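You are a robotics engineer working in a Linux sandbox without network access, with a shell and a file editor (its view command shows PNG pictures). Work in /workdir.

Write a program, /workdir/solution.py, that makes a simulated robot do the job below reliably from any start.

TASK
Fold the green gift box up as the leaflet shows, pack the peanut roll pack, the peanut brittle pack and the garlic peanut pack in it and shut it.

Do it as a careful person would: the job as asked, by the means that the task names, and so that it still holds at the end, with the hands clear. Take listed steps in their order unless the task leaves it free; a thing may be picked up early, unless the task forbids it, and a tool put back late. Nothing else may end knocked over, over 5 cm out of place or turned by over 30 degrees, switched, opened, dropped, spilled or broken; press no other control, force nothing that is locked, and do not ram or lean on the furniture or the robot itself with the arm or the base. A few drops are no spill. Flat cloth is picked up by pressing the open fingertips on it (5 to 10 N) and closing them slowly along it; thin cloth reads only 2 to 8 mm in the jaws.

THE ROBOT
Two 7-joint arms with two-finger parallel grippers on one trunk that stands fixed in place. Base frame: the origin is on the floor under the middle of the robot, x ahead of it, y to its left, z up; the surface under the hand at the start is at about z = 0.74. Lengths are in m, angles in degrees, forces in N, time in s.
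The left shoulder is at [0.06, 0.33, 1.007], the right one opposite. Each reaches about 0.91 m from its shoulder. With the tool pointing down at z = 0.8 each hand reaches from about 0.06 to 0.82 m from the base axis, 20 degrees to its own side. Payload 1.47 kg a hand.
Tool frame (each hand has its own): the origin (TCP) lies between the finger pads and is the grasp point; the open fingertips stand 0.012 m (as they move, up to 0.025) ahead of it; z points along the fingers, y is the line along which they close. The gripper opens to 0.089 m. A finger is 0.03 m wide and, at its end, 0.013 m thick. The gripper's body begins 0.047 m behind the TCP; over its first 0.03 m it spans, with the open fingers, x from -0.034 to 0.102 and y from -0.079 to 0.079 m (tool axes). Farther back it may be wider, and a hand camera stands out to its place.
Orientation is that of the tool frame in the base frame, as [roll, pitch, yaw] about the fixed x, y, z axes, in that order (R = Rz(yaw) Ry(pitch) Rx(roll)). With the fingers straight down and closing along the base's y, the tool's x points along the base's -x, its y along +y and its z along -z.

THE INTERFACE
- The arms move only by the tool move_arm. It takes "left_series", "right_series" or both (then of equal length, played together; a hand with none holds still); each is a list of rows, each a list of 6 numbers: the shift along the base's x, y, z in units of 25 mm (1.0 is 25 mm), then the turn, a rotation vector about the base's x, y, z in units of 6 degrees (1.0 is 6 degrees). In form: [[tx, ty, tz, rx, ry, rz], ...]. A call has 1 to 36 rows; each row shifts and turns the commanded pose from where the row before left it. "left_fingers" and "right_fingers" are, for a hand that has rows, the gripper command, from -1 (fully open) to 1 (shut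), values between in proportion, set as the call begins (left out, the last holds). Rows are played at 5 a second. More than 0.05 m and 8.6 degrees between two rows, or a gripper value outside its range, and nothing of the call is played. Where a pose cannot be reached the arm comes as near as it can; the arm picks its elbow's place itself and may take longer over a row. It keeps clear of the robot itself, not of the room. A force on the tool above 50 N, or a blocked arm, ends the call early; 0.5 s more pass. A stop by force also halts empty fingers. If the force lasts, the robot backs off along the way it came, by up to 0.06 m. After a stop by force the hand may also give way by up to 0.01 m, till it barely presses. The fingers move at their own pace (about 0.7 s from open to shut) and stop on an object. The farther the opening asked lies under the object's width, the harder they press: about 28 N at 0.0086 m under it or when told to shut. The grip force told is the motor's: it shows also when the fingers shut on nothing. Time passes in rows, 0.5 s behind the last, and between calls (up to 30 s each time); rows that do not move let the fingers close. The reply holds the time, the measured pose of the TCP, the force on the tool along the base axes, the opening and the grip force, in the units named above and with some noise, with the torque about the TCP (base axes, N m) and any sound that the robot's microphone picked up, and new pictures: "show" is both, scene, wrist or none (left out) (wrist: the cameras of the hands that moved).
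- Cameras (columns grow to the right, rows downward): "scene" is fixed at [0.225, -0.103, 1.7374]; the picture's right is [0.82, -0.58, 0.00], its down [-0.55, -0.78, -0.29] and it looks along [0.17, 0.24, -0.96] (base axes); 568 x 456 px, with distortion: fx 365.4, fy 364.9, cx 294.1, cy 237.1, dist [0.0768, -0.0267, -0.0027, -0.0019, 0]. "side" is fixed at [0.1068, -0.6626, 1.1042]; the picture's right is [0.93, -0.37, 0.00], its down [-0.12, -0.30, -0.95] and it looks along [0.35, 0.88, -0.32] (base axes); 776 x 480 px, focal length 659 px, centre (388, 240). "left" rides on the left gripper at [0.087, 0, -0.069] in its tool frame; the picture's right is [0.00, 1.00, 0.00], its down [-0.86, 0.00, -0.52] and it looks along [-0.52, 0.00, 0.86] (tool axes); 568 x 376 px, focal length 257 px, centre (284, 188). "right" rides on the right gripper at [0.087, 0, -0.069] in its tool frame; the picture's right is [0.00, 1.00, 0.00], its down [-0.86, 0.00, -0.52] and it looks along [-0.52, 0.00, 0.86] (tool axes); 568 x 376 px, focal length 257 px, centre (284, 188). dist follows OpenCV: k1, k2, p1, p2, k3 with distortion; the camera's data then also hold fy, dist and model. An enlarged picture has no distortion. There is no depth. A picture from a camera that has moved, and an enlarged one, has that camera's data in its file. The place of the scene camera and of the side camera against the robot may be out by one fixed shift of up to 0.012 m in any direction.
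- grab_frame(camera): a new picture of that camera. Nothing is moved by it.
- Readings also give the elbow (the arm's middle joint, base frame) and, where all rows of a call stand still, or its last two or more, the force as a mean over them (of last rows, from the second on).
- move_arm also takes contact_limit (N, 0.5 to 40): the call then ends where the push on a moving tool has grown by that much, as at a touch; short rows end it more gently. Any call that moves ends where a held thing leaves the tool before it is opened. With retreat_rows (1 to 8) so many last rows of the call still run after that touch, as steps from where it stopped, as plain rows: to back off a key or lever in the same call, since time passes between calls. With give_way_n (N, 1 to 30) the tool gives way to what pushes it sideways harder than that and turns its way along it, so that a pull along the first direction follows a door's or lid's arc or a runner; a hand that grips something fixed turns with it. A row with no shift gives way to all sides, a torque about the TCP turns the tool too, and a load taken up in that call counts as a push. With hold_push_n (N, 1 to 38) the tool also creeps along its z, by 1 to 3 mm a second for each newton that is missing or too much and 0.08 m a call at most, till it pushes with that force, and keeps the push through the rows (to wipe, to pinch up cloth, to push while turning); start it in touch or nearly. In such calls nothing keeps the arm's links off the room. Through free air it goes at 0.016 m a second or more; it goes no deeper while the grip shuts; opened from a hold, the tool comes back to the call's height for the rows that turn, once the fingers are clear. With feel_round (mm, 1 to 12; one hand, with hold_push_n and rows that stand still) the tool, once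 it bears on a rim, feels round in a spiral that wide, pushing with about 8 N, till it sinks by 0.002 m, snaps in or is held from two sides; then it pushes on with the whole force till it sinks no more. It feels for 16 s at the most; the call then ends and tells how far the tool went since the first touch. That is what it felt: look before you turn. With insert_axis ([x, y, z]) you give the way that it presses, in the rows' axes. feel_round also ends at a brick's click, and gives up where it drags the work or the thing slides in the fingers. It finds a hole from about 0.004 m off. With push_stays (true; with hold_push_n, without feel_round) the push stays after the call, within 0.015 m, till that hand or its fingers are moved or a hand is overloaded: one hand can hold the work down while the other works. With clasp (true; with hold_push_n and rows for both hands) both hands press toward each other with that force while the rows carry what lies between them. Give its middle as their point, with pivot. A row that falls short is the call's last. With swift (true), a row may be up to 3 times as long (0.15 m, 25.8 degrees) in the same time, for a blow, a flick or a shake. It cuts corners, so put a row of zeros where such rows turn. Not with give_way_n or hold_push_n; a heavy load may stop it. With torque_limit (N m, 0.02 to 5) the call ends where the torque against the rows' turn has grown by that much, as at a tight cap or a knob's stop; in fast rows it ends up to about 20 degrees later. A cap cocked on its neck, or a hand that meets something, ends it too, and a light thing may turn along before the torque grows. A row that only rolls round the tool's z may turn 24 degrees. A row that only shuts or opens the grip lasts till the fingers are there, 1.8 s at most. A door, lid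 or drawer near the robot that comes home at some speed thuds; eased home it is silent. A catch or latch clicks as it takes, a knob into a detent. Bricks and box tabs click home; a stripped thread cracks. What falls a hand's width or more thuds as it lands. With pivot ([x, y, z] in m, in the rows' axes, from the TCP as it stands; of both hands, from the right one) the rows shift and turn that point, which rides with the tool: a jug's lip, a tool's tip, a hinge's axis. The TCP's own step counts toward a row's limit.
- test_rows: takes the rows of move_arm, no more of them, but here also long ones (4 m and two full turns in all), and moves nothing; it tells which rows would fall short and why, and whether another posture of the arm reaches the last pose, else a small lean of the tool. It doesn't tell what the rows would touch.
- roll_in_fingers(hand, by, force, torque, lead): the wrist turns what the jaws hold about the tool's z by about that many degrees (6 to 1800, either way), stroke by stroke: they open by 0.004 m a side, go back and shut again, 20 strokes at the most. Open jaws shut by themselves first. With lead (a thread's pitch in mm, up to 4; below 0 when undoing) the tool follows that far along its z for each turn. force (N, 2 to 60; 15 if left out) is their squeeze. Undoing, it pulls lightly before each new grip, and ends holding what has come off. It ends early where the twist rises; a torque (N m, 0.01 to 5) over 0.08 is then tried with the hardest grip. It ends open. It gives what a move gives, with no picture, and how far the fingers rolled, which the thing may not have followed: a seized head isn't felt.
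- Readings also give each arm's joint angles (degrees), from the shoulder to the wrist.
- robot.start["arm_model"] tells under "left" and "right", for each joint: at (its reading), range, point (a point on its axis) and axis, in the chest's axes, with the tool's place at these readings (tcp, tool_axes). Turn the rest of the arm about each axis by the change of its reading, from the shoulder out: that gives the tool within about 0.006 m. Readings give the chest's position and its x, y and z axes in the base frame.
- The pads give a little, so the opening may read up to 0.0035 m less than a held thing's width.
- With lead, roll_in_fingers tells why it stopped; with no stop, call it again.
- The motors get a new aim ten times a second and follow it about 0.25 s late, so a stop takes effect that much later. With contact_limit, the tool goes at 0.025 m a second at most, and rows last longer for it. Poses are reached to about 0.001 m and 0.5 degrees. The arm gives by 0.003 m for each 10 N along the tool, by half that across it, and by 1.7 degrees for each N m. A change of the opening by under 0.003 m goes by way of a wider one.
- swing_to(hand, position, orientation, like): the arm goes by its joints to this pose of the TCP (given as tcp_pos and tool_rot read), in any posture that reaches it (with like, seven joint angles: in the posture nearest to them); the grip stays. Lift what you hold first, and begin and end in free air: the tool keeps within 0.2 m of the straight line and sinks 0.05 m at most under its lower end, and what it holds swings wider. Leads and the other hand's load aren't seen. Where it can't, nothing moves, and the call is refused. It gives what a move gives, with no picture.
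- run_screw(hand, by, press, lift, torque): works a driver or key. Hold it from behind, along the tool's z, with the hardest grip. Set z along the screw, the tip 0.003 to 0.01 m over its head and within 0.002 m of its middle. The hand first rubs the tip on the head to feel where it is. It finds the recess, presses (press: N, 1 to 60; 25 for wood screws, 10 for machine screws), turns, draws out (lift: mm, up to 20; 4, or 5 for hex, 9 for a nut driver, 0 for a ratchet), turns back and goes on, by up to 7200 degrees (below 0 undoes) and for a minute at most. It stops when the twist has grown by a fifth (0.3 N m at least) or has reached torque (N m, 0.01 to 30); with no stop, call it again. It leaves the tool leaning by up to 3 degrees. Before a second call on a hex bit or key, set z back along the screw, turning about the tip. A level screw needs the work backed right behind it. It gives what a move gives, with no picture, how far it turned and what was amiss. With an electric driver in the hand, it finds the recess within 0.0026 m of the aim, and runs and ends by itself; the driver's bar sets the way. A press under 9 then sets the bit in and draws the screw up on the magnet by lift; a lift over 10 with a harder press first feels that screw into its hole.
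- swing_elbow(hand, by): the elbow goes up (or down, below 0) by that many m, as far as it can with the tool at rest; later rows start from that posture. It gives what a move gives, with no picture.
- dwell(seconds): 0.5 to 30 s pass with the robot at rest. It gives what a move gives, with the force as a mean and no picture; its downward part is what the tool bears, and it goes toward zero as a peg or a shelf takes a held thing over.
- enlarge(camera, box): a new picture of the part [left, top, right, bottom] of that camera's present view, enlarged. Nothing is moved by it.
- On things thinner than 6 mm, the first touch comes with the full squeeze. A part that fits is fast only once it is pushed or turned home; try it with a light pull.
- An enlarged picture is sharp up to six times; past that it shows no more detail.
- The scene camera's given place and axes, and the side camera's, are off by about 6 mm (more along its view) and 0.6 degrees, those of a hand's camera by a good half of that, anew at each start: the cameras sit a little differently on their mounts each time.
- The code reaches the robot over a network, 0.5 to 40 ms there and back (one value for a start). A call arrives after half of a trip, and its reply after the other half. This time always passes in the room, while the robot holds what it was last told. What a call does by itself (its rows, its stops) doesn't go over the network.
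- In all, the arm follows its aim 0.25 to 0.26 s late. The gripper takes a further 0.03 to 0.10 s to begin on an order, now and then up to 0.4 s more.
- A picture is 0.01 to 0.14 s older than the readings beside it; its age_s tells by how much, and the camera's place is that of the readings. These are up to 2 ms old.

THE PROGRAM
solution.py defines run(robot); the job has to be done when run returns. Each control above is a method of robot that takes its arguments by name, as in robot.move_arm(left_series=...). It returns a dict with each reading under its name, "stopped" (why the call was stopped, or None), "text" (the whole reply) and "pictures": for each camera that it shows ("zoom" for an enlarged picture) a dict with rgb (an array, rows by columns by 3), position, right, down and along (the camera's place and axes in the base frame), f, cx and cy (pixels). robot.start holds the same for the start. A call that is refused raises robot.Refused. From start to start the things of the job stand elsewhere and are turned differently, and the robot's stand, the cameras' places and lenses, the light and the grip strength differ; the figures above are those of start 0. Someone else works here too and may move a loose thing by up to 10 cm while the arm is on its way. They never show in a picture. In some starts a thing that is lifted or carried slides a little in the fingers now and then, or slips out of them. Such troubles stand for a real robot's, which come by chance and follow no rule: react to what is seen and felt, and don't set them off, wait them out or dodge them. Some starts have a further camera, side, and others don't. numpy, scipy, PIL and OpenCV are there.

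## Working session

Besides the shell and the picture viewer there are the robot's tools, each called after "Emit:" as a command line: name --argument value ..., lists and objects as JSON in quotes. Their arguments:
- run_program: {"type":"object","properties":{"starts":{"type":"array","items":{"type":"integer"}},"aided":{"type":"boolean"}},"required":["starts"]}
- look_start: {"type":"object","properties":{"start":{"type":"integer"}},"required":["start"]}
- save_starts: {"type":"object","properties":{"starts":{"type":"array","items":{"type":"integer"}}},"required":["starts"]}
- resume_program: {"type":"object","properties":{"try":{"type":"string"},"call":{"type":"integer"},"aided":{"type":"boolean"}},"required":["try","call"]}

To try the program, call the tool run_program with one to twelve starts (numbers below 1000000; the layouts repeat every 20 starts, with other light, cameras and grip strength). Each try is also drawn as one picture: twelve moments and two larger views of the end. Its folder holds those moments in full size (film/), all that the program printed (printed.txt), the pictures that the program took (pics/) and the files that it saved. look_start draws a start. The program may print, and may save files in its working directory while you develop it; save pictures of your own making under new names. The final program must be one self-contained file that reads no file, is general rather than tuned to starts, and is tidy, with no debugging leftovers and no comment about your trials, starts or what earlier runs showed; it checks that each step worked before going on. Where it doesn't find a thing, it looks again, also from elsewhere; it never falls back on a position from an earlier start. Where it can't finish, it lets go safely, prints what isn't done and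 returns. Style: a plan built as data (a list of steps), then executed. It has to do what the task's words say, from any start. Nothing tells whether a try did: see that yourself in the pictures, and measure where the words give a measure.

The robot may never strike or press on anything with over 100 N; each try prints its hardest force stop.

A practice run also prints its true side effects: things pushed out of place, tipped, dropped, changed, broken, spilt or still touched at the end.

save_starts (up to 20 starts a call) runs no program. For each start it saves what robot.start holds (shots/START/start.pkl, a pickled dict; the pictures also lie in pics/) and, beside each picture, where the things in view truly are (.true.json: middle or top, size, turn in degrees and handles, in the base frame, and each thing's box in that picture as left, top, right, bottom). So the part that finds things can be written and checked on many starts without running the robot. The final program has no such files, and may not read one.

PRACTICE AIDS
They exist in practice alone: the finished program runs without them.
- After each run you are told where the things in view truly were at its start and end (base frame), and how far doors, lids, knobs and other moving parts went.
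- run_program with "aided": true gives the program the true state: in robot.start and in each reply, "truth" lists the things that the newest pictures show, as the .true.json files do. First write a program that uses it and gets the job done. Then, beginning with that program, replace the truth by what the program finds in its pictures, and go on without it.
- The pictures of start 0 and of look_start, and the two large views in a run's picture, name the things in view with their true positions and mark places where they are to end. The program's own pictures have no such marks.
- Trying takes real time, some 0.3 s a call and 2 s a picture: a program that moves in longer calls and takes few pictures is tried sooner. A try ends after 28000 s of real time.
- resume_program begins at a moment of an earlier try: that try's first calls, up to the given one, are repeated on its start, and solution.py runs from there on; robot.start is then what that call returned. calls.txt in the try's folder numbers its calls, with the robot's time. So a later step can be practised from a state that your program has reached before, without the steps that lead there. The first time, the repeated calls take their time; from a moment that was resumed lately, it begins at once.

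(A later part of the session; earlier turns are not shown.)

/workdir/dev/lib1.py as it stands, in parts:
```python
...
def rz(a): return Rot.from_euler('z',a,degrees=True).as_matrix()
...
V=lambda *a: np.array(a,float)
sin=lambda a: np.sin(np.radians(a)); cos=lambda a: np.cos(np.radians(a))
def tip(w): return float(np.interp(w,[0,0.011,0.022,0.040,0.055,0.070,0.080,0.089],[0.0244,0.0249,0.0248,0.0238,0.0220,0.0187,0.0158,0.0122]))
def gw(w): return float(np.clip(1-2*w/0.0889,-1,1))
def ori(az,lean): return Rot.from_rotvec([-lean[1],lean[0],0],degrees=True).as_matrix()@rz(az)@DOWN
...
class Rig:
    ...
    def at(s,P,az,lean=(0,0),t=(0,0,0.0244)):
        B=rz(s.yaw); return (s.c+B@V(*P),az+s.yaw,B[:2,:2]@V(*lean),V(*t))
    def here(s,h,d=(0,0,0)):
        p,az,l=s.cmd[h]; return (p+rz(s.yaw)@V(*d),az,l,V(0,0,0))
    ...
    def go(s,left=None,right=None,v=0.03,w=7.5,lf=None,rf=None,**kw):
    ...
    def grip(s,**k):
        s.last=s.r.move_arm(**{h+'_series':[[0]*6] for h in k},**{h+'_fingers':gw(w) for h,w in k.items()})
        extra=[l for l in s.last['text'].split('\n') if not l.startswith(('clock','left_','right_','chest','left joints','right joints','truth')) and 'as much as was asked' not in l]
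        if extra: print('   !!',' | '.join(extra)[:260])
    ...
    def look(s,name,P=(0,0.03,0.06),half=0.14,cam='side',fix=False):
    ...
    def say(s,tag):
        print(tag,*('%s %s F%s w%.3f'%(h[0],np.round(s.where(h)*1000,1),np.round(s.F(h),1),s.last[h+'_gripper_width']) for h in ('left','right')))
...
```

Emit:
run_program --starts '[5]' --aided true

```text
start 5: the program ran to its end; ended at 41 s after 26 calls; force stops 0; side effects: gb front is still touched; gb flap is still touched; picture: runs/016_start5/film.png
truly, at the start (base frame, m): green gift box middle [0.468, 0.118, 0.741], turned -73.0 degrees; peanut roll pack middle [0.457, -0.369, 0.754], turned -22.0 degrees; green gift box inside top [0.472, 0.119, 0.742], turned -73.0 degrees; peanut brittle pack middle [0.491, -0.294, 0.754], turned -25.0 degrees; garlic peanut pack middle [0.524, -0.219, 0.754], turned -28.0 degrees; green gift box front wall middle [0.39, 0.095, 0.741], turned to 0.0 degrees (shut 90.0, open 0.0); green gift box left outer wall middle [0.433, 0.235, 0.741], turned to -0.0 degrees (shut 90.0, open 0.0); green gift box back wall middle [0.547, 0.141, 0.741], turned to -0.0 degrees (shut 90.0, open 0.0); green gift box left front ear middle [0.358, 0.205, 0.741], turned to -0.0 degrees (shut 90.0, open 0.0); green gift box left wall top middle [0.424, 0.265, 0.741], turned to 0.0 degrees (shut 90.0, open 0.0); green gift box left back ear middle [0.512, 0.251, 0.741], turned to 0.0 degrees (shut 90.0, open 0.0); green gift box right outer wall middle [0.503, 0.001, 0.741], turned to -0.0 degrees (shut 90.0, open 0.0); green gift box right front ear middle [0.423, -0.014, 0.741], turned to -0.0 degrees (shut 90.0, open 0.0); green gift box left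 inner wall middle [0.416, 0.294, 0.741], turned to 0.0 degrees (shut 90.0, open 0.0); snack tray middle [0.491, -0.294, 0.746], turned -24.0 degrees; green gift box right back ear middle [0.577, 0.031, 0.741], turned to 0.0 degrees (shut 90.0, open 0.0)
truly, at the end (base frame, m): green gift box middle [0.434, 0.12, 0.741], turned -89.0 degrees; peanut roll pack middle [0.457, -0.369, 0.754], turned -22.0 degrees; green gift box inside top [0.438, 0.12, 0.742], turned -89.0 degrees; peanut brittle pack middle [0.491, -0.294, 0.754], turned -25.0 degrees; garlic peanut pack middle [0.524, -0.219, 0.754], turned -28.0 degrees; green gift box front wall middle [0.388, 0.119, 0.769], turned to 106.3 degrees (shut 90.0, open 0.0); green gift box tuck flap middle [0.674, 0.123, 0.741], turned to -0.0 degrees (shut 90.0, open 0.0); green gift box right front ear middle [0.387, 0.005, 0.768], turned to -5.9 degrees (shut 90.0, open 0.0); green gift box right outer wall middle [0.435, -0.002, 0.741], turned to 0.0 degrees (shut 90.0, open 0.0); green gift box lid middle [0.596, 0.122, 0.741], turned to 0.1 degrees (shut 90.0, open 0.0); green gift box right lid wing middle [0.6, 0.016, 0.741], turned to 0.0 degrees (shut 90.0, open 0.0); green gift box left front ear middle [0.384, 0.233, 0.768], turned to -5.9 degrees (shut 90.0, open 0.0); green gift box right wall top middle [0.436, -0.033, 0.741], turned to 0.1 degrees (shut 90.0, open 0.0); green gift box back wall middle [0.516, 0.121, 0.741], turned to 0.3 degrees (shut 90.0, open 0.0); green gift box left outer wall middle [0.432, 0.242, 0.741], turned to -0.0 degrees (shut 90.0, open 0.0); green gift box right inner wall middle [0.436, -0.063, 0.741], turned to 0.0 degrees (shut 90.0, open 0.0)
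truly, parts that move: green gift box front wall turns from 90 (shut) to 0 (open) degrees: 0 at the start, 0 to 150.4 on the way, 106.3 at the end; green gift box left outer wall turns from 90 (shut) to 0 (open) degrees: -0 at the start, -0 to -0 on the way, -0 at the end; green gift box back wall turns from 90 (shut) to 0 (open) degrees: -0 at the start, -0 to 3.9 on the way, 0.3 at the end; green gift box left front ear turns from 90 (shut) to 0 (open) degrees: -0 at the start, -15.1 to -0 on the way, -5.9 at the end; green gift box left wall top turns from 90 (shut) to 0 (open) degrees: 0 at the start, 0 to 0.1 on the way, 0 at the end; green gift box left back ear turns from 90 (shut) to 0 (open) degrees: 0 at the start, 0 to 0 on the way, 0 at the end; green gift box right outer wall turns from 90 (shut) to 0 (open) degrees: -0 at the start, -0 to 0.2 on the way, 0 at the end; green gift box right front ear turns from 90 (shut) to 0 (open) degrees: -0 at the start, -15.1 to -0 on the way, -5.9 at the end
 > a_moved  | off 0.0 -0.0 yaw -0.1 z 0 tilt 0 | F [ 0.   0.  -0.1] [-0.1 -0.1  0. ]
[0.44 0.12 0.74] -90.08496778394864
down l [ 29.9 292.7   0.3] F[0.1 1.  1.3] w0.000 r [  29.8 -133.6    0.9] F[-0.5  0.7  0.3] w0.000
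clasp l [ 27.8 282.2   3.6] F[-1.  11.   0.6] w0.000 r [  28.2 -125.2    1.1] F[  0.8 -11.    4.6] w0.000
 > b_lift BW=4 FW=3 | off -3.6 0.9 yaw -0.4 z 4 tilt 4 | F [ 0.4 14.2  0.8] [ -0.3 -12.2   0.5]
 > c_push FW=16 TF=9 | off -5.0 10.8 yaw -0.4 z 0 tilt 0 | F [-0.8 19.5  2.4] [ -1.2 -20.3   3.4]
 > d_135 FW=143 LFE=-3 RFE=-3 | off -1.2 -13.2 yaw -0.5 z 0 tilt 0 | F [-0.3 -0.4  0.7] [ 1.5 -2.6  4. ]
 > e_152 FW=150 LFE=-15 RFE=-15 | off -2.4 -7.8 yaw -0.6 z 0 tilt 0 | F [-0.3 -0.8  1.5] [ 0.3 -2.6 10.4]
 > f_rest FW=81 LFE=-6 RFE=-6 | off 0.5 -8.1 yaw 0.8 z 0 tilt 0 | F [-0.4 -0.2  0.6] [-0.6  0.4  0.1]
 > g_stop FW=106 LFE=-6 RFE=-6 | off 0.3 -6.3 yaw 1.0 z 0 tilt 0 | F [-0.3  2.4  0.6] [-0.6 -2.5  0.5]
```

```bash
cd /workdir; cut -c1-110 runs/016_start5/calls.txt | head -14
cat > dev/f2.py <<'EOF'
def run(robot):
    g=Rig(robot); g.c,g.yaw=V(0.44,0.12,0.74),-90.08
    E=(0.015,0,0.0244); N=(-0.015,0,0.0244)
    Fr=lambda y,z,a: g.at((0.03,y,z),-90,(0,-a),N)
    Bk=lambda y,z,a: g.at((0.03,y,z),-90,(0,a),E)
    g.go(left=[g.at((-0.15,0.2,0.15),-45),Bk(0.277,0.1,-2)],right=[g.at((0.15,-0.1,0.15),-135),Fr(-0.12,0.1,-2)])
    g.go(left=Bk(0.277,0.01,-2),right=Fr(-0.12,0.01,-2))
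    g.go(left=Bk(0.277,-0.001,-2),right=Fr(-0.12,-0.001,-2),v=0.003); g.say('down')
    g.go(left=Bk(0.2605,-0.001,-2),right=Fr(-0.104,-0.001,-2),v=0.003); g.say('clasp')
    edge=lambda th,r: Fr(-0.0535-r*cos(th),r*sin(th)-0.001,-2)
    S=((0,-0.05,0.03),0.08)
    g.go(right=[edge(th,0.0505) for th in (5,10,20,30)],v=0.004); g.look('a_30',*S)
    g.go(right=[edge(th,0.052) for th in (40,50,60)],left=Bk(0.263,-0.001,-2),v=0.004); g.look('b_60',*S)
    g.go(right=[edge(45,0.056),edge(30,0.06),edge(20,0.065)],left=Bk(0.2665,-0.001,-2),v=0.006); g.look('c_rest',*S)
    arc=lambda th,a,r=0.045: Fr(-0.0535-r*cos(th)-0.001*sin(th),r*sin(th)-0.001*cos(th),a)
    g.go(right=[Fr(-0.115,0.014,20)]+[arc(th,min(20,max(0,30-(th-60)/2))) for th in (30,45,60,75,90,105,120,135)],v=0.008); g.look('d_135',*S)
    g.go(right=[arc(th,0) for th in (145,158)],v=0.004); g.look('e_158',*S)
    g.go(right=[arc(th,min(20,max(0,30-(th-60)/2))) for th in (135,120,105,90,75,65)],v=0.008); g.look('f_rest',*S)
    g.go(right=[Fr(-0.075,0.03,0),Fr(-0.075,0.001,0)]); g.go(right=Fr(-0.0525,0.001,0),v=0.004)
    g.go(left=Bk(0.2625,-0.001,-2),v=0.003); S=((0,0.1,0.07),0.15); g.look('g_stop',*S)
    edge=lambda th,r: Bk(0.0535+r*cos(th),r*sin(th)-0.001,-2)
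    g.go(left=[edge(th,0.209) for th in (5,10,15,20)],v=0.006); g.look('h_20',*S)
    g.go(left=[edge(th,0.2095) for th in (30,40,50)],v=0.008); g.look('i_50',*S)
    g.go(left=[edge(40,0.211),edge(30,0.213),edge(20,0.218),edge(15,0.23)],v=0.012); g.look('j_rest',*S)
EOF
cat dev/lib1.py dev/f2.py > solution.py
```

```text
1 3.6 s move_arm
2 4.7 s move_arm
3 6.1 s move_arm
4 7.6 s move_arm
5 11.3 s move_arm
6 12.0 s move_arm
7 13.6 s move_arm
8 13.6 s enlarge
9 18.1 s move_arm
10 20.0 s move_arm
11 22.1 s move_arm
12 23.8 s move_arm
13 26.9 s move_arm
14 26.9 s enlarge
```

Emit:
resume_program --try "016_start5" --call 8 --aided true

```text
start 5: the program ran to its end; ended at 57 s after 27 calls; force stops 0; side effects: none; picture: runs/017_start5/film.png
truly, at the start (base frame, m): green gift box middle [0.468, 0.118, 0.741], turned -73.0 degrees; peanut roll pack middle [0.457, -0.369, 0.754], turned -22.0 degrees; green gift box inside top [0.472, 0.119, 0.742], turned -73.0 degrees; peanut brittle pack middle [0.491, -0.294, 0.754], turned -25.0 degrees; garlic peanut pack middle [0.524, -0.219, 0.754], turned -28.0 degrees; green gift box front wall middle [0.39, 0.095, 0.741], turned to 0.0 degrees (shut 90.0, open 0.0); green gift box left outer wall middle [0.433, 0.235, 0.741], turned to -0.0 degrees (shut 90.0, open 0.0); green gift box back wall middle [0.547, 0.141, 0.741], turned to -0.0 degrees (shut 90.0, open 0.0); green gift box left front ear middle [0.358, 0.205, 0.741], turned to -0.0 degrees (shut 90.0, open 0.0); green gift box left wall top middle [0.424, 0.265, 0.741], turned to 0.0 degrees (shut 90.0, open 0.0); green gift box left back ear middle [0.512, 0.251, 0.741], turned to 0.0 degrees (shut 90.0, open 0.0); green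 gift box right outer wall middle [0.503, 0.001, 0.741], turned to -0.0 degrees (shut 90.0, open 0.0); green gift box right front ear middle [0.423, -0.014, 0.741], turned to -0.0 degrees (shut 90.0, open 0.0); green gift box left inner wall middle [0.416, 0.294, 0.741], turned to 0.0 degrees (shut 90.0, open 0.0); snack tray middle [0.491, -0.294, 0.746], turned -24.0 degrees; green gift box right back ear middle [0.577, 0.031, 0.741], turned to 0.0 degrees (shut 90.0, open 0.0)
truly, at the end (base frame, m): green gift box middle [0.454, 0.124, 0.741], turned -88.0 degrees; peanut roll pack middle [0.457, -0.369, 0.754], turned -22.0 degrees; green gift box inside top [0.458, 0.125, 0.742], turned -88.0 degrees; peanut brittle pack middle [0.491, -0.294, 0.754], turned -25.0 degrees; garlic peanut pack middle [0.524, -0.219, 0.754], turned -28.0 degrees; green gift box front wall middle [0.396, 0.123, 0.769], turned to 79.9 degrees (shut 90.0, open 0.0); green gift box right front ear middle [0.398, 0.008, 0.768], turned to -4.1 degrees (shut 90.0, open 0.0); green gift box tuck flap middle [0.694, 0.132, 0.754], turned to 0.3 degrees (shut 90.0, open 0.0); green gift box right outer wall middle [0.457, 0.002, 0.741], turned to 0.4 degrees (shut 90.0, open 0.0); green gift box lid middle [0.616, 0.129, 0.746], turned to 5.9 degrees (shut 90.0, open 0.0); green gift box left front ear middle [0.391, 0.237, 0.768], turned to -4.1 degrees (shut 90.0, open 0.0); green gift box right wall top middle [0.458, -0.028, 0.742], turned to -0.1 degrees (shut 90.0, open 0.0); green gift box right lid wing middle [0.621, 0.023, 0.747], turned to 0.1 degrees (shut 90.0, open 0.0); gift box leaflet middle [0.859, 0.185, 0.873], turned -95.0 degrees; green gift box back wall middle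 [0.536, 0.127, 0.741], turned to 0.2 degrees (shut 90.0, open 0.0); green gift box right inner wall middle [0.459, -0.059, 0.742], turned to -0.1 degrees (shut 90.0, open 0.0)
truly, parts that move: green gift box front wall turns from 90 (shut) to 0 (open) degrees: 0 at the start, 0 to 149.1 on the way, 79.9 at the end; green gift box left outer wall turns from 90 (shut) to 0 (open) degrees: -0 at the start, -0 to 0.1 on the way, -0 at the end; green gift box back wall turns from 90 (shut) to 0 (open) degrees: -0 at the start, -0 to 9.2 on the way, 0.2 at the end; green gift box left front ear turns from 90 (shut) to 0 (open) degrees: -0 at the start, -10.8 to -0 on the way, -4.1 at the end; green gift box left wall top turns from 90 (shut) to 0 (open) degrees: 0 at the start, 0 to 0.1 on the way, 0.1 at the end; green gift box left back ear turns from 90 (shut) to 0 (open) degrees: 0 at the start, 0 to 0 on the way, 0 at the end; green gift box right outer wall turns from 90 (shut) to 0 (open) degrees: -0 at the start, -0 to 0.4 on the way, 0.4 at the end; green gift box right front ear turns from 90 (shut) to 0 (open) degrees: -0 at the start, -10.8 to -0 on the way, -4.1 at the end
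down l [ 30.8 292.2   0.3] F[0.4 0.9 1.8] w0.000 r [  29.5 -134.4    0.3] F[ 1.9 -1.5  3.9] w0.000
clasp l [ 28.2 281.3   2.7] F[ 0.4 12.5 -0.1] w0.000 r [  28.4 -125.5    0.5] F[  3.8 -12.6  10.1] w0.000
 > a_30 FW=18 | off -1.3 0.4 yaw 0.4 z 1 tilt 1 | F [ 0.3 13.9  0.3] [ -0.6 -13.1   1.8]
 > b_60 FW=67 | off -1.1 -2.7 yaw 0.0 z 0 tilt 0 | F [-0.2  3.2  1.5] [ 0.  -2.3  1.8]
 > c_rest FW=31 | off -1.0 -1.1 yaw -0.0 z 0 tilt 0 | F [ 0.3 -0.7  3.2] [-0.3 -0.2  0.2]
 > d_135 BW=2 FW=137 | off -3.1 1.7 yaw -0.1 z 2 tilt 2 | F [-0.6  3.7  1.7] [-0.2 -1.3  0.4]
 > e_158 FW=149 LFE=-11 RFE=-11 | off -4.3 3.3 yaw -0.3 z 0 tilt 0 | F [0.3 8.2 0.8] [  2.1 -10.3  12.4]
 > f_rest FW=80 LFE=-4 RFE=-4 | off -2.7 -0.2 yaw -0.3 z 1 tilt 1 | F [-2.   1.3  3.3] [-0.2 -0.3  0.8]
 > g_stop FW=90 LFE=-4 RFE=-4 | off -3.5 -1.3 yaw -0.3 z 0 tilt 1 | F [-0.3  8.3 -0.3] [ 1.  -5.9  2. ]
 > h_20 BW=9 FW=90 LFE=-4 lid=13 RFE=-4 TF=6 | off -3.5 -1.2 yaw -0.6 z 0 tilt 0 | F [-0.   5.2  0. ] [-0.8 -5.9  1.7]
 > i_50 FW=80 LFE=-4 lid=6 RFE=-4 | off -4.4 13.8 yaw 1.9 z 0 tilt 0 | F [-0.4  0.2  0.3] [-0.2 -0.8 -0.8]
 > j_rest FW=80 LFE=-4 lid=6 RFE=-4 | off -4.3 13.7 yaw 2.0 z 0 tilt 0 | F [-0.2 -0.   0.4] [ 0.1 -0.5 -0.5]
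```

```bash
cd /workdir; python3 - <<'EOF'
import json,glob
for s in range(20):
    seen={}
    for f in glob.glob(f'/workdir/shots/{s}/pics/*.true.json'):
        for t in json.load(open(f))['things']: seen.setdefault(t['name'],t)
    o=[]
    for k,t in seen.items():
        if k=='green gift box' or ('green' not in k and 'pack' not in k and 'goal' not in k): o.append('%s %s y%.0f%s'%(k.replace('green gift ','').replace('gift box ',''),[round(x,2) for x in t.get('centre',t.get('top'))[:2]],t.get('yaw',0),(' '+str(t.get('size'))+' tilt '+str(t.get('tilt'))+str(t.get('foot_top_z'))) if s==5 else ''))
    print(s,' | '.join(o))
EOF
```

```text
0 box [0.47, 0.22] y19 | snack tray [0.42, -0.13] y-164
1 box [0.33, 0.21] y-109 | snack tray [0.38, -0.18] y-23
2 box [0.41, 0.3] y-94 | snack tray [0.49, -0.1] y134 | large pastry sheet [0.74, -0.17] y0
3 box [0.4, 0.2] y-76 | snack tray [0.41, -0.23] y50
4 box [0.46, 0.09] y-110
5 box [0.47, 0.12] y-73 [0.186, 0.107, 0.002] tilt 0[0.74, 0.742] | snack tray [0.49, -0.29] y-24 [0.13, 0.27, 0.012] tilt 0[0.74, 0.752]
6 box [0.43, 0.17] y-49 | snack tray [0.41, -0.18] y-150
7 box [0.41, 0.18] y-23 | snack tray [0.41, -0.17] y-44 | large pastry sheet [0.69, -0.17] y0
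8 box [0.56, 0.14] y-26 | snack tray [0.57, -0.32] y150
9 box [0.54, 0.12] y-52
10 box [0.4, 0.12] y-27 | snack tray [0.45, -0.22] y-127
11 box [0.38, 0.04] y-56 | snack tray [0.5, -0.29] y100
12 box [0.44, 0.21] y27 | large pastry sheet [0.69, -0.17] y0 | snack tray [0.45, -0.17] y127 | blue pastry board [0.73, -0.17] y-90
13 box [0.38, -0.01] y-121
14 box [0.39, 0.3] y-46 | snack tray [0.43, -0.14] y-28
15 box [0.42, 0.14] y-35 | snack tray [0.49, -0.33] y120
16 box [0.37, 0.06] y-79
17 box [0.36, 0.29] y-78 | snack tray [0.46, -0.08] y-5
18 box [0.44, 0.18] y-114
19 box [0.45, 0.22] y-35 | snack tray [0.48, -0.1] y-19
```

View /workdir/v/scenes0.png

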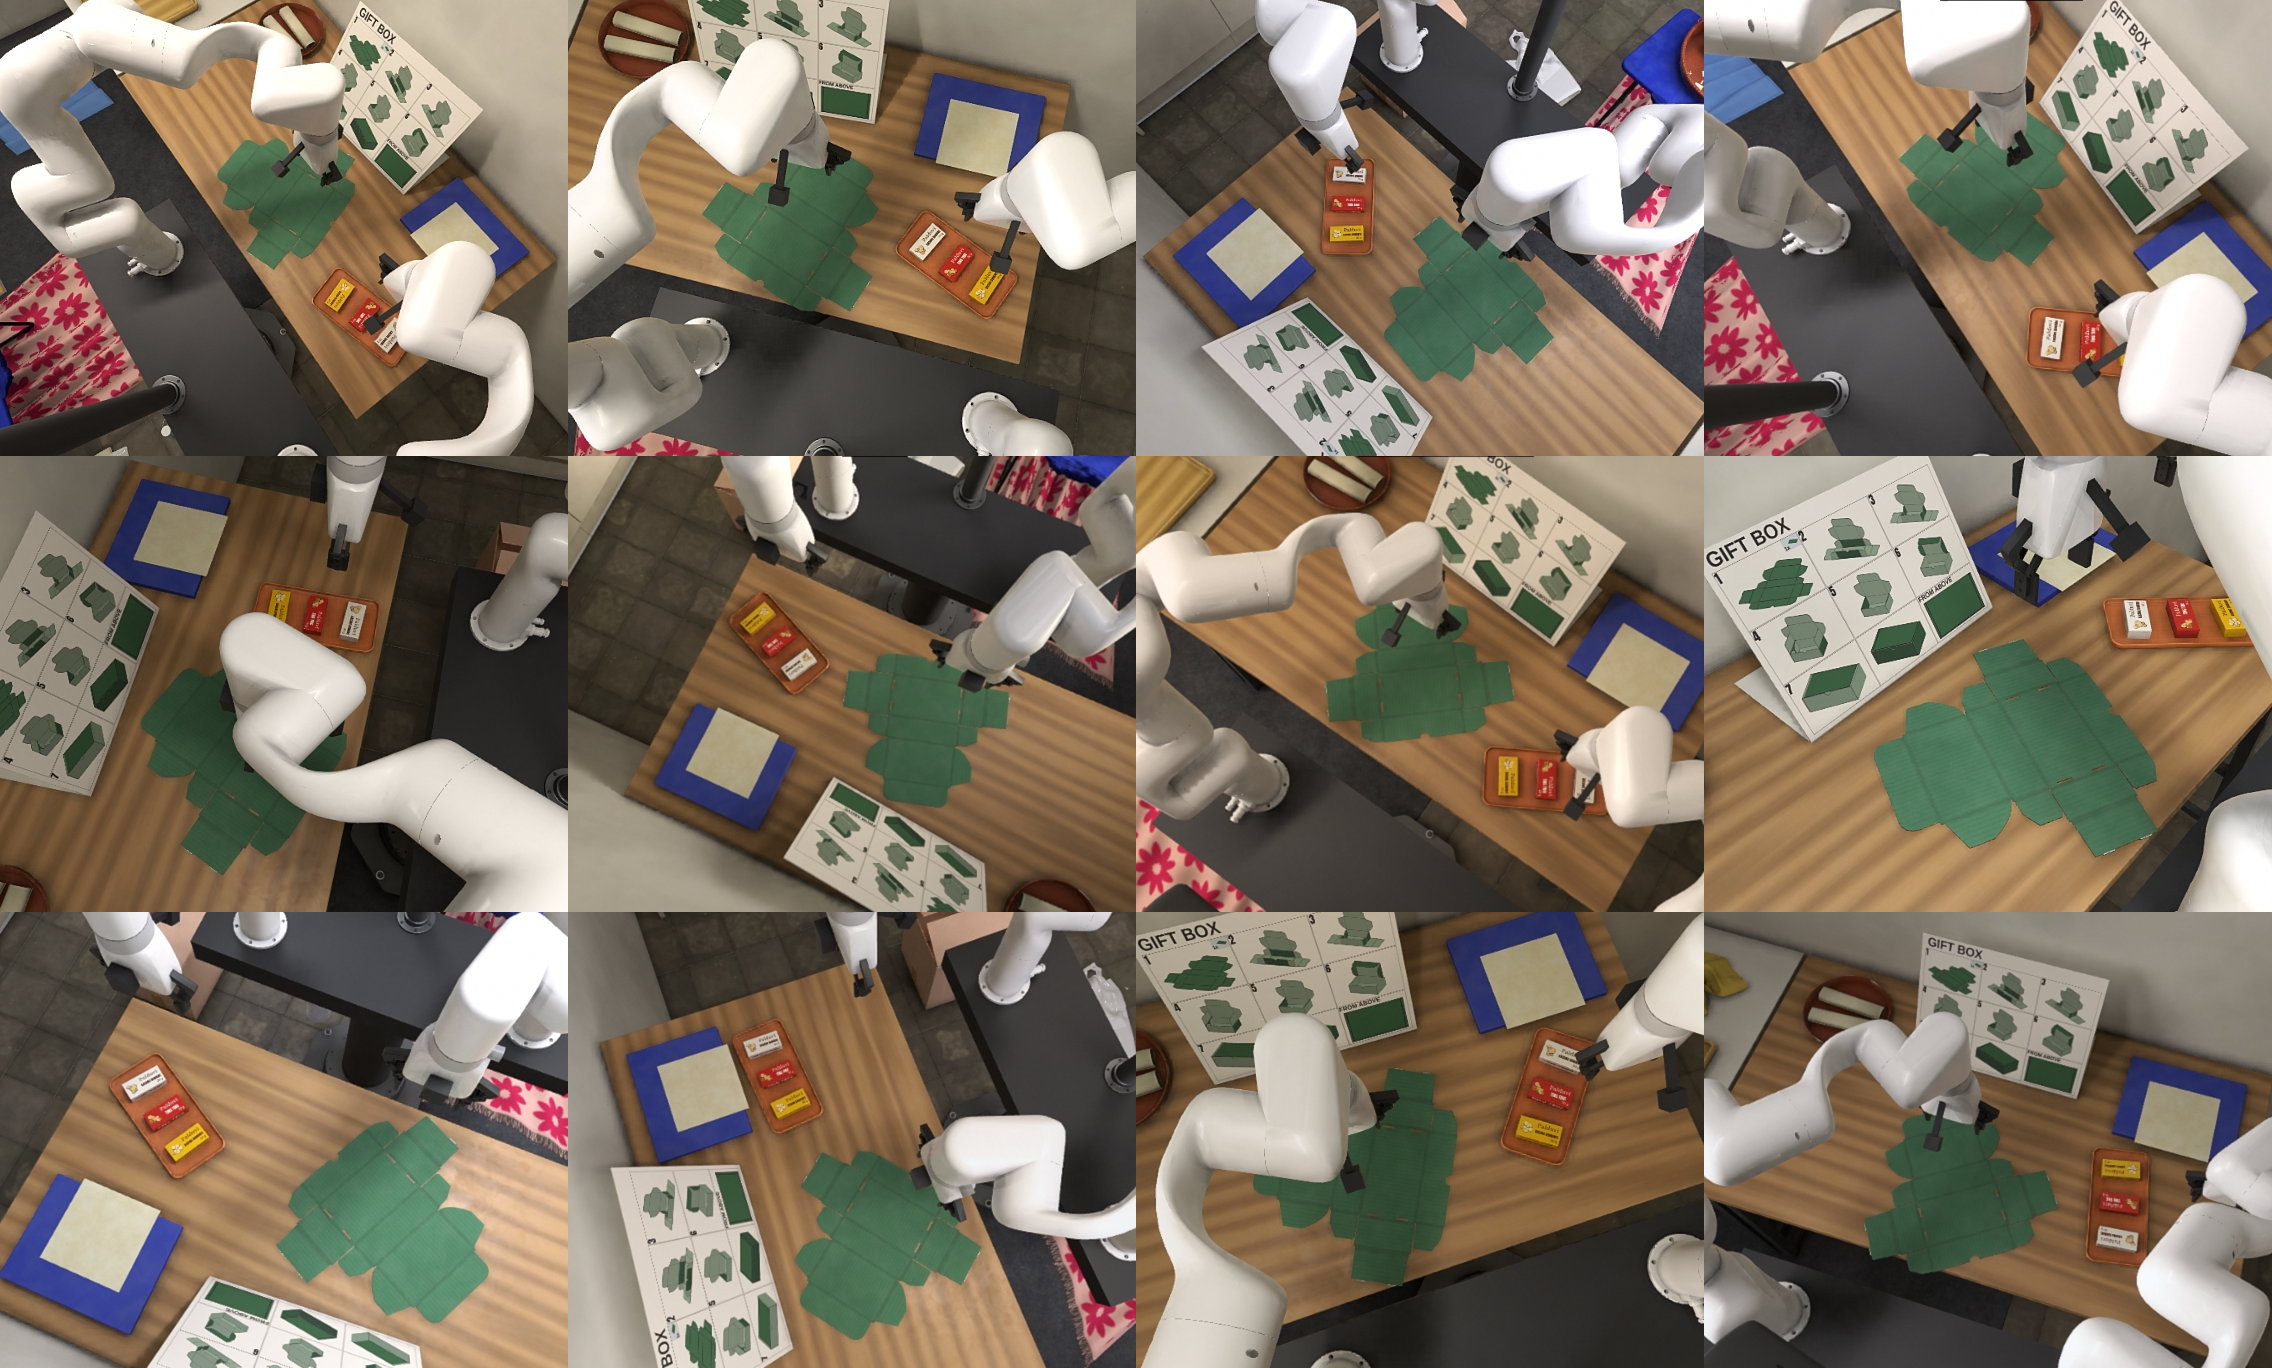

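```bash
cd /workdir; grep -n enlarge runs/017_start5/calls.txt | tr '\n' ';'
cat > dev/f3.py <<'EOF'
def run(robot):
    g=Rig(robot); g.c,g.yaw=V(0.44,0.12,0.74),-90.08
    g.c=g.c+rz(g.yaw)@V(-0.0035,-0.0013,0)
    E=(0.015,0,0.0244); N=(-0.015,0,0.0244)
    Fr=lambda y,z,a: g.at((0.03,y,z),-90,(0,-a),N)
    Bk=lambda y,z,a: g.at((0.03,y,z),-90,(0,a),E)
    g.go(left=Bk(0.2605,-0.001,-2),right=Fr(-0.0485,-0.001,-2),v=0.003); g.say('clasp')
    edge=lambda th,r: Bk(0.215+r*cos(th),r*sin(th)-0.001,-2)
    S=((0,0.2,0.03),0.08)
    g.go(left=[edge(th,0.0455) for th in (5,10,20,30)],v=0.004); g.look('a_30',*S)
    g.go(left=[edge(th,0.047) for th in (40,50,60)],right=Fr(-0.051,-0.001,-2),v=0.004); g.look('b_60',*S)
    g.go(left=[edge(45,0.051),edge(30,0.055),edge(20,0.062)],right=Fr(-0.054,-0.001,-2),v=0.006); g.look('c_rest',*S)
    # side holder
    g.go(right=[Fr(-0.07,0.002,0),Fr(-0.07,0.1,0),g.at((0.19,-0.05,0.1),-180),g.at((0.195,0,0.1),-360)],left=[Bk(0.275,0.03,0),g.at((0,0.285,0.06),-90),g.at((0,0.285,0.06),180)],rf=gw(0.07),w=8)
    g.go(right=g.at((0.195,0,0.01),-360,t=(0,0,tip(0.07))))
    g.go(right=g.at((0.195,0,-0.005),-360,t=(0,0,tip(0.07))),v=0.003); g.say('hold')
    Y=lambda r,th,a,dz=0: g.at((0,0.0535+r*cos(th),r*sin(th)+dz),180,(0,a),(0,-0.013,0.02))
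    print(ori(180+g.yaw,V(0,0))@V(0,-1,0))
    g.go(left=[Y(0.22,0,20,0.012)],v=0.01); S=((0,0.12,0.08),0.15); g.look('d_under',*S)
    for A in ((3,6,10,15),(22,30,40),(50,60,75),(90,105,120)):
        g.go(left=[Y(0.197-0.017*min(1,th/60),th,20-max(0,th-50)*20/70,0.012*max(0,1-th/10)) for th in A],v=0.01); g.look('e_%03d'%A[-1],*S)
    g.go(left=[Y(0.14,122,0),Y(0.1,125,0),Y(0.05,128,5),Y(0.047,140,0),Y(0.047,150,0)],v=0.01); g.look('f_150',(0,0,0.08),0.15)
    g.go(left=[Y(0.047,140,0),Y(0.05,128,5),Y(0.1,125,0),Y(0.14,122,0),Y(0.17,110,5),Y(0.17,90,15),Y(0.17,70,25),Y(0.18,60,25)],v=0.015); g.look('g_rest',(0,0.03,0.09),0.15)
EOF
cat dev/lib1.py dev/f3.py > solution.py
```

```text
8:8 13.6 s enlarge;15:15 25.5 s enlarge;17:17 28.1 s enlarge;19:19 30.5 s enlarge;21:21 35.6 s enlarge;23:23 37.6 s enlarge;25:25 40.9 s enlarge;29:29 45.6 s enlarge;31:31 49.7 s enlarge;33:33 53.7 s enlarge;35:35 57.5 s enlarge;
```

Emit:
resume_program --try "017_start5" --call 29 --aided true

```text
start 5: the program crashed; ended at 71 s after 13 calls; force stops 0; side effects: gb right inner is still touched; picture: runs/018_start5/film.png
truly, at the start (base frame, m): green gift box middle [0.468, 0.118, 0.741], turned -73.0 degrees; peanut roll pack middle [0.457, -0.369, 0.754], turned -22.0 degrees; green gift box inside top [0.472, 0.119, 0.742], turned -73.0 degrees; peanut brittle pack middle [0.491, -0.294, 0.754], turned -25.0 degrees; garlic peanut pack middle [0.524, -0.219, 0.754], turned -28.0 degrees; green gift box front wall middle [0.39, 0.095, 0.741], turned to 0.0 degrees (shut 90.0, open 0.0); green gift box left outer wall middle [0.433, 0.235, 0.741], turned to -0.0 degrees (shut 90.0, open 0.0); green gift box back wall middle [0.547, 0.141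, 0.741], turned to -0.0 degrees (shut 90.0, open 0.0); green gift box left front ear middle [0.358, 0.205, 0.741], turned to -0.0 degrees (shut 90.0, open 0.0); green gift box left wall top middle [0.424, 0.265, 0.741], turned to 0.0 degrees (shut 90.0, open 0.0); green gift box left back ear middle [0.512, 0.251, 0.741], turned to 0.0 degrees (shut 90.0, open 0.0); green gift box right outer wall middle [0.503, 0.001, 0.741], turned to -0.0 degrees (shut 90.0, open 0.0); green gift box right front ear middle [0.423, -0.014, 0.741], turned to -0.0 degrees (shut 90.0, open 0.0); green gift box left inner wall middle [0.416, 0.294, 0.741], turned to 0.0 degrees (shut 90.0, open 0.0); snack tray middle [0.491, -0.294, 0.746], turned -24.0 degrees; green gift box right back ear middle [0.577, 0.031, 0.741], turned to 0.0 degrees (shut 90.0, open 0.0)
truly, at the end (base frame, m): green gift box middle [0.446, 0.125, 0.741], turned -90.0 degrees; peanut roll pack middle [0.457, -0.369, 0.754], turned -22.0 degrees; green gift box inside top [0.45, 0.125, 0.742], turned -90.0 degrees; peanut brittle pack middle [0.491, -0.294, 0.754], turned -25.0 degrees; garlic peanut pack middle [0.524, -0.219, 0.754], turned -28.0 degrees; green gift box right inner wall middle [0.447, -0.058, 0.741], turned to 0.0 degrees (shut 90.0, open 0.0); green gift box right wall top middle [0.446, -0.028, 0.741], turned to -0.0 degrees (shut 90.0, open 0.0); green gift box tuck flap middle [0.684, 0.125, 0.753], turned to 25.4 degrees (shut 90.0, open 0.0); green gift box right outer wall middle [0.446, 0.003, 0.741], turned to -0.0 degrees (shut 90.0, open 0.0); green gift box right front ear middle [0.386, 0.011, 0.767], turned to -4.5 degrees (shut 90.0, open 0.0); green gift box right back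 ear middle [0.527, 0.011, 0.741], turned to 0.2 degrees (shut 90.0, open 0.0); green gift box lid middle [0.609, 0.125, 0.742], turned to -0.4 degrees (shut 90.0, open 0.0); gift box leaflet middle [0.859, 0.185, 0.873], turned -95.0 degrees; green gift box right lid wing middle [0.611, 0.019, 0.742], turned to 0.1 degrees (shut 90.0, open 0.0); green gift box left lid wing middle [0.61, 0.232, 0.742], turned to 0.1 degrees (shut 90.0, open 0.0); green gift box back wall middle [0.528, 0.125, 0.741], turned to 0.6 degrees (shut 90.0, open 0.0)
truly, parts that move: green gift box front wall turns from 90 (shut) to 0 (open) degrees: 0 at the start, 0 to 149.3 on the way, 80.1 at the end; green gift box left outer wall turns from 90 (shut) to 0 (open) degrees: -0 at the start, -0 to -0 on the way, 0 at the end; green gift box back wall turns from 90 (shut) to 0 (open) degrees: -0 at the start, -0 to 2.6 on the way, 0.6 at the end; green gift box left front ear turns from 90 (shut) to 0 (open) degrees: -0 at the start, -11.1 to -0 on the way, -4.5 at the end; green gift box left wall top turns from 90 (shut) to 0 (open) degrees: 0 at the start, 0 to 0.1 on the way, 0.1 at the end; green gift box left back ear turns from 90 (shut) to 0 (open) degrees: 0 at the start, 0 to 0 on the way, 0 at the end; green gift box right outer wall turns from 90 (shut) to 0 (open) degrees: -0 at the start, -0 to 0.2 on the way, -0 at the end; green gift box right front ear turns from 90 (shut) to 0 (open) degrees: -0 at the start, -11.1 to -0 on the way, -4.5 at the end
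clasp l [ 29.1 281.5   3. ] F[ 0.3 17.9  0. ] w0.000 r [ 29.6 -69.5   0.5] F[  6.2 -18.   10. ] w0.000
 > a_30 FW=96 LFE=-4 RFE=-4 TF=32 | off -2.1 -0.0 yaw -0.2 z 0 tilt 0 | F [-0.6 11.4  5.2] [  3.9 -17.    9. ]
 > b_60 FW=94 LFE=-4 RFE=-4 TF=61 | off -2.1 0.4 yaw -0.1 z 0 tilt 0 | F [-2.2  6.   6.1] [  1.9 -10.8   5.3]
 > c_rest FW=89 LFE=-4 RFE=-4 TF=25 | off -1.0 6.7 yaw 0.3 z 0 tilt 0 | F [-0.5 -2.3 -0.2] [-0.8 -0.8  1.8]
hold l [  0.8 282.6  59.1] F[-1.5  0.2 -0.1] w0.000 r [194.5   4.9  -4.4] F[-0.1 -2.7 11.8] w0.071
[-1.      0.0014  0.    ]
   !! left hand out of reach, approached as far as the arm can: row 3 (row 3: the arm is stretched; short by 0.01 m and 3.0 degrees)
Traceback (most recent call last):
  File "solution.py", line 124, in run
    g.go(left=[Y(0.22,0,20,0.012)],v=0.01); S=((0,0.12,0.08),0.15); g.look('d_under',*S)
    ~~~~^^^^^^^^^^^^^^^^^^^^^^^^^^^^^^^^^^
  File "solution.py", line 56, in go
    if 'out of reach' in s.last['text']: raise RuntimeError('short')
                                         ^^^^^^^^^^^^^^^^^^^^^^^^^^^
RuntimeError: short
```

```bash
cd /workdir; cat > dev/f4.py <<'EOF'
def run(robot):
    g=Rig(robot); g.c,g.yaw=V(0.44,0.12,0.74),-90.08
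    g.c=g.c+rz(g.yaw)@V(-0.0035,-0.0013,0)
    E=(0.015,0,0.0244); N=(-0.015,0,0.0244)
    Fr=lambda y,z,a: g.at((0.03,y,z),-90,(0,-a),N)
    Bk=lambda y,z,a: g.at((0.03,y,z),-90,(0,a),E)
    g.go(left=Bk(0.2605,-0.001,-2),right=Fr(-0.050,-0.001,-2),v=0.003)
    edge=lambda th,r: Bk(0.215+r*cos(th),r*sin(th)-0.001,-2)
    S=((0,0.2,0.03),0.08)
    g.go(left=[edge(th,0.0455) for th in (5,10,20,30)],v=0.004)
    g.go(left=[edge(th,0.047) for th in (45,60,75,90)],right=Fr(-0.053,-0.001,-2),v=0.004); g.look('b_90',*S)
    g.go(left=[edge(75,0.049),edge(60,0.051),edge(45,0.055),edge(35,0.062)],right=Fr(-0.0545,0.0005,0),v=0.006); g.look('c_rest',*S)
    H=lambda th,a=0,r=0.1615,dy=0,dz=0: g.at((0,0.0535+r*cos(th)+dy,0.001+r*sin(th)+dz),0,(0,-a),(0,0,0.0364))
    g.go(left=[Bk(0.27,0.08,0),H(0,dy=0.007,dz=0.06),H(0,dy=0.007)],right=[Fr(-0.0545,0.013,25)],lf=-1)
    g.go(left=[H(0),H(0)],lf=1,v=0.002); g.look('d_pinch',*S); g.say('pinch')
    S=((0,0.05,0.08),0.16)
    for A in ((10,20),(30,45),(60,75,90)):
        g.go(left=[H(th) for th in A],v=0.012); g.look('e_%03d'%A[-1],*S)
    g.go(right=[Fr(-0.075,0.02,25),g.at((0.2,-0.1,0.1),-90)])
    for A in ((105,120),(130,140)):
        g.go(left=[H(th,max(0,th-100)) for th in A],v=0.012); g.look('e_%03d'%A[-1],*S)
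    g.go(left=[H(th,max(0,th-100)) for th in (130,120,105,90,80)],v=0.012); g.look('f_back',*S)
    g.grip(left=0.06); g.look('g_rest',*S)
EOF
cat dev/lib1.py dev/f4.py > solution.py
```

```text
(no output)
```

Emit:
resume_program --try "017_start5" --call 29 --aided true

```text
start 5: the program ran to its end; ended at 81 s after 25 calls; force stops 0; side effects: gb flap is still touched; picture: runs/019_start5/film.png
truly, at the start (base frame, m): green gift box middle [0.468, 0.118, 0.741], turned -73.0 degrees; peanut roll pack middle [0.457, -0.369, 0.754], turned -22.0 degrees; green gift box inside top [0.472, 0.119, 0.742], turned -73.0 degrees; peanut brittle pack middle [0.491, -0.294, 0.754], turned -25.0 degrees; garlic peanut pack middle [0.524, -0.219, 0.754], turned -28.0 degrees; green gift box front wall middle [0.39, 0.095, 0.741], turned to 0.0 degrees (shut 90.0, open 0.0); green gift box left outer wall middle [0.433, 0.235, 0.741], turned to -0.0 degrees (shut 90.0, open 0.0); green gift box back wall middle [0.547, 0.141, 0.741], turned to -0.0 degrees (shut 90.0, open 0.0); green gift box left front ear middle [0.358, 0.205, 0.741], turned to -0.0 degrees (shut 90.0, open 0.0); green gift box left wall top middle [0.424, 0.265, 0.741], turned to 0.0 degrees (shut 90.0, open 0.0); green gift box left back ear middle [0.512, 0.251, 0.741], turned to 0.0 degrees (shut 90.0, open 0.0); green gift box right outer wall middle [0.503, 0.001, 0.741], turned to -0.0 degrees (shut 90.0, open 0.0); green gift box right front ear middle [0.423, -0.014, 0.741], turned to -0.0 degrees (shut 90.0, open 0.0); green gift box left inner wall middle [0.416, 0.294, 0.741], turned to 0.0 degrees (shut 90.0, open 0.0); snack tray middle [0.491,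 -0.294, 0.746], turned -24.0 degrees; green gift box right back ear middle [0.577, 0.031, 0.741], turned to 0.0 degrees (shut 90.0, open 0.0)
truly, at the end (base frame, m): green gift box middle [0.373, 0.126, 0.745], turned -90.0 degrees; peanut roll pack middle [0.457, -0.369, 0.754], turned -22.0 degrees; green gift box inside top [0.376, 0.126, 0.746], turned -90.0 degrees; peanut brittle pack middle [0.491, -0.294, 0.754], turned -25.0 degrees; garlic peanut pack middle [0.524, -0.219, 0.754], turned -28.0 degrees; green gift box tuck flap middle [0.542, 0.125, 0.89], turned to 31.0 degrees (shut 90.0, open 0.0); green gift box lid middle [0.502, 0.126, 0.827], turned to 3.5 degrees (shut 90.0, open 0.0); green gift box right inner wall middle [0.372, -0.057, 0.745], turned to -0.0 degrees (shut 90.0, open 0.0); green gift box right wall top middle [0.372, -0.027, 0.745], turned to 0.0 degrees (shut 90.0, open 0.0); green gift box right front ear middle [0.311, 0.012, 0.767], turned to -2.1 degrees (shut 90.0, open 0.0); green gift box right outer wall middle [0.372, 0.004, 0.745], turned to 0.5 degrees (shut 90.0, open 0.0); green gift box right lid wing middle [0.503, 0.019, 0.828], turned to 0.2 degrees (shut 90.0, open 0.0); green gift box left lid wing middle [0.503, 0.232, 0.828], turned to 0.1 degrees (shut 90.0, open 0.0); green gift box right back ear middle [0.445, 0.011, 0.767], turned to 0.2 degrees (shut 90.0, open 0.0); green gift box back wall middle [0.446, 0.126, 0.768], turned to 40.3 degrees (shut 90.0, open 0.0); green gift box left back ear middle [0.446, 0.24, 0.767], turned to 0.1 degrees (shut 90.0, open 0.0)
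truly, parts that move: green gift box front wall turns from 90 (shut) to 0 (open) degrees: 0 at the start, 0 to 108.1 on the way, 92.9 at the end; green gift box left outer wall turns from 90 (shut) to 0 (open) degrees: -0 at the start, -0 to 0.1 on the way, 0.1 at the end; green gift box back wall turns from 90 (shut) to 0 (open) degrees: -0 at the start, -0 to 83.5 on the way, 40.3 at the end; green gift box left front ear turns from 90 (shut) to 0 (open) degrees: -0 at the start, -4.5 to -0 on the way, -4.5 at the end; green gift box left wall top turns from 90 (shut) to 0 (open) degrees: 0 at the start, 0 to 0 on the way, 0 at the end; green gift box left back ear turns from 90 (shut) to 0 (open) degrees: 0 at the start, 0 to 0.1 on the way, 0.1 at the end; green gift box right outer wall turns from 90 (shut) to 0 (open) degrees: -0 at the start, -0 to 0.6 on the way, 0.5 at the end; green gift box right front ear turns from 90 (shut) to 0 (open) degrees: -0 at the start, -4.5 to -0 on the way, -2.1 at the end
 > b_90 FW=92 LFE=-4 lid=2 RFE=-4 TF=97 | off -1.6 3.6 yaw -0.0 z 0 tilt 0 | F [-0.3  1.7 -0.2] [ 0.7 -3.5  2.3]
 > c_rest BW=2 FW=87 LFE=-4 RFE=-4 TF=49 | off -0.7 4.9 yaw 0.4 z 2 tilt 2 | F [-0.5 -2.2  0.1] [-0.3 -0.1 -0.4]
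 > d_pinch FW=99 LFE=-4 RFE=-4 TF=90 | off -1.4 -0.1 yaw 0.2 z 1 tilt 1 | F [1.3 3.1 0.1] [-1.  -2.7  0.4]
pinch l [  1.7 215.1  12.3] F[1.3 3.1 0.1] w0.002 r [ 29.4 -65.9   7.3] F[-1.  -2.7  0.4] w0.000
 > e_020 BW=12 FW=105 LFE=-4 lid=11 RFE=-4 TF=67 | off -1.6 -1.0 yaw 0.2 z 0 tilt 0 | F [0.3 2.6 0.3] [-0.3 -2.7  0.4]
 > e_045 BW=34 FW=108 LFE=-4 lid=15 RFE=-4 TF=40 | off -1.6 -1.0 yaw 0.2 z 1 tilt 1 | F [0.6 2.6 1.5] [-1.7 -2.1 -0.9]
 > e_090 BW=84 FW=104 LFE=-4 lid=10 RFE=-4 TF=-4 | off -1.6 0.6 yaw -0.0 z 0 tilt 0 | F [0.7 1.5 0.2] [-0.6 -0.3 -0.1]
 > e_120 BW=42 lid=5 RFE=-2 TF=51 | off -2.3 -169.9 yaw 0.2 z -5 tilt 11 | F [-0.2 -0.1  1.3] [-0.1 -0.1 -0.1]
 > e_140 BW=41 FW=93 lid=4 TF=74 | off -2.0 -219.0 yaw 0.2 z -38 tilt 10 | F [-0.2 -0.2  1. ] [ 0.4 -0.2 -0.1]
 > f_back BW=37 lid=3 RFE=-2 TF=35 | off -2.5 -66.9 yaw 0.2 z 14 tilt 15 | F [-0.8 -0.1 -0.3] [-0.3  0.4 -0.4]
 > g_rest BW=40 lid=4 RFE=-2 TF=31 | off -2.6 -66.0 yaw -0.3 z 4 tilt 4 | F [-1.1  0.3  1.1] [1.  0.  0.7]
```

```bash
cd /workdir; cat >> dev/lib1.py <<'EOF'
TIPV=np.array([(x,y,z) for x in (-.015,.015) for y,z in ((-.0075,.0244),(.0075,.0244),(-.013,.02),(.013,.02))])
def touch(g,P,n,az,lean):
    """closed fingertip against the plane through P with outward normal n"""
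    R=ori(az,lean); k=np.max((TIPV-V(0,0,.0244))@R.T@-n)
    return g.at(P+n*(k+0.00075),az,lean)
def holder(g,h,x=0.195):
    s=1 if h=='right' else -1; az=-360 if s>0 else 180; t=(0,0,tip(0.07))
    g.go(**{h:g.at((s*x,0,0.1),az,t=t),h[0]+'f':gw(0.07)},w=8); g.go(**{h:g.at((s*x,0,0.008),az,t=t)})
    g.go(**{h:g.at((s*x,0,-0.006),az,t=t)},v=0.004)
def ear(g,h,f,wall=78,end=158,r=0.03):
    s=1 if h=='right' else -1
    a=V(0,f*cos(wall),sin(wall)); n=V(0,-f*sin(wall),cos(wall)); X=V(s,0,0); O=V(s*0.091,f*0.0535,0.001)+0.011*a
    def at(th,up=0):
        d=cos(th)*X+sin(th)*n; m=sin(th)*X-cos(th)*n
        return touch(g,O+r*d+V(s*up*0.8,0,up),m,-90,(s*40,-10*min(1,max(0,th)/90) if f>0 else 0))
    return at
EOF
cat > dev/f5.py <<'EOF'
def run(robot):
    g=Rig(robot); g.c,g.yaw=V(0.44,0.12,0.74),-90.08
    g.c=g.c+rz(g.yaw)@V(-0.0015,-0.0,0)
    E=(0.015,0,0.0244); N=(-0.015,0,0.0244)
    Fr=lambda y,z,a: g.at((0.03,y,z),-90,(0,-a),N)
    Bk=lambda y,z,a: g.at((0.03,y,z),-90,(0,a),E)
    g.go(left=Bk(0.2605,-0.001,-2),right=Fr(-0.051,-0.001,-2),v=0.003)
    edge=lambda th,r: Bk(0.215+r*cos(th),r*sin(th)-0.001,-2)
    S=((0,0.2,0.03),0.08)
    g.go(left=[edge(th,0.0455) for th in (5,10,20,30)],v=0.004)
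    g.go(left=[edge(th,0.046) for th in (45,60,75,90,105,120,135)],right=Fr(-0.0545,-0.001,-2),v=0.005); g.look('b_135',*S)
    g.go(left=[edge(120,0.044),edge(105,0.043),edge(90,0.043),edge(75,0.043),edge(60,0.045),edge(50,0.05)],right=Fr(-0.0545,0.0005,0),v=0.008); g.look('c_rest',*S)
    H=lambda th,a=0,r=0.1615,dy=0,dz=0: g.at((0,0.0535+r*cos(th)+dy,0.001+r*sin(th)+dz),0,(0,-a),(0,0,0.0364))
    g.go(left=[Bk(0.255,0.08,0),H(0,dz=0.06),H(0)],lf=-1)
    g.grip(left=0)
    g.go(right=[Fr(-0.07,0.002,0),Fr(-0.07,0.1,0)]); holder(g,'right'); g.look('d_pinch',*S); g.say('pinch')
    S=((0,0.05,0.08),0.16)
    for A in ((10,20,30,45),(60,75,90),(105,120,130,142)):
        g.go(left=[H(th,max(0,th-117),0.162) for th in A],v=0.012); g.look('e_%03d'%A[-1],*S)
    g.go(left=[H(th,max(0,th-117)) for th in (130,120,105,90,78)],v=0.015)
    g.grip(left=0.07); g.go(left=g.here('left',(0,0,0.07))); g.look('g_rest',*S)
    g.go(left=[g.at((-0.2,0.1,0.23),-90,(-20,0))],lf=1)
    S=((-0.06,0,0.04),0.09)
    for f in (1,-1):
        at=ear(g,'left',f)
        g.go(left=[at(-30,0.07),at(-30)]); g.go(left=[at(th) for th in (0,20,40,60,80,100,120,140,158)],v=0.01); g.look('h_%d'%f,*S,cam='scene')
        g.go(left=[at(th) for th in (140,120,100,80,60)]+[at(60,0.07)],v=0.015); g.look('i_%d'%f,*S,cam='scene')
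EOF
cat dev/lib1.py dev/f5.py > solution.py
```

```text
(no output)
```

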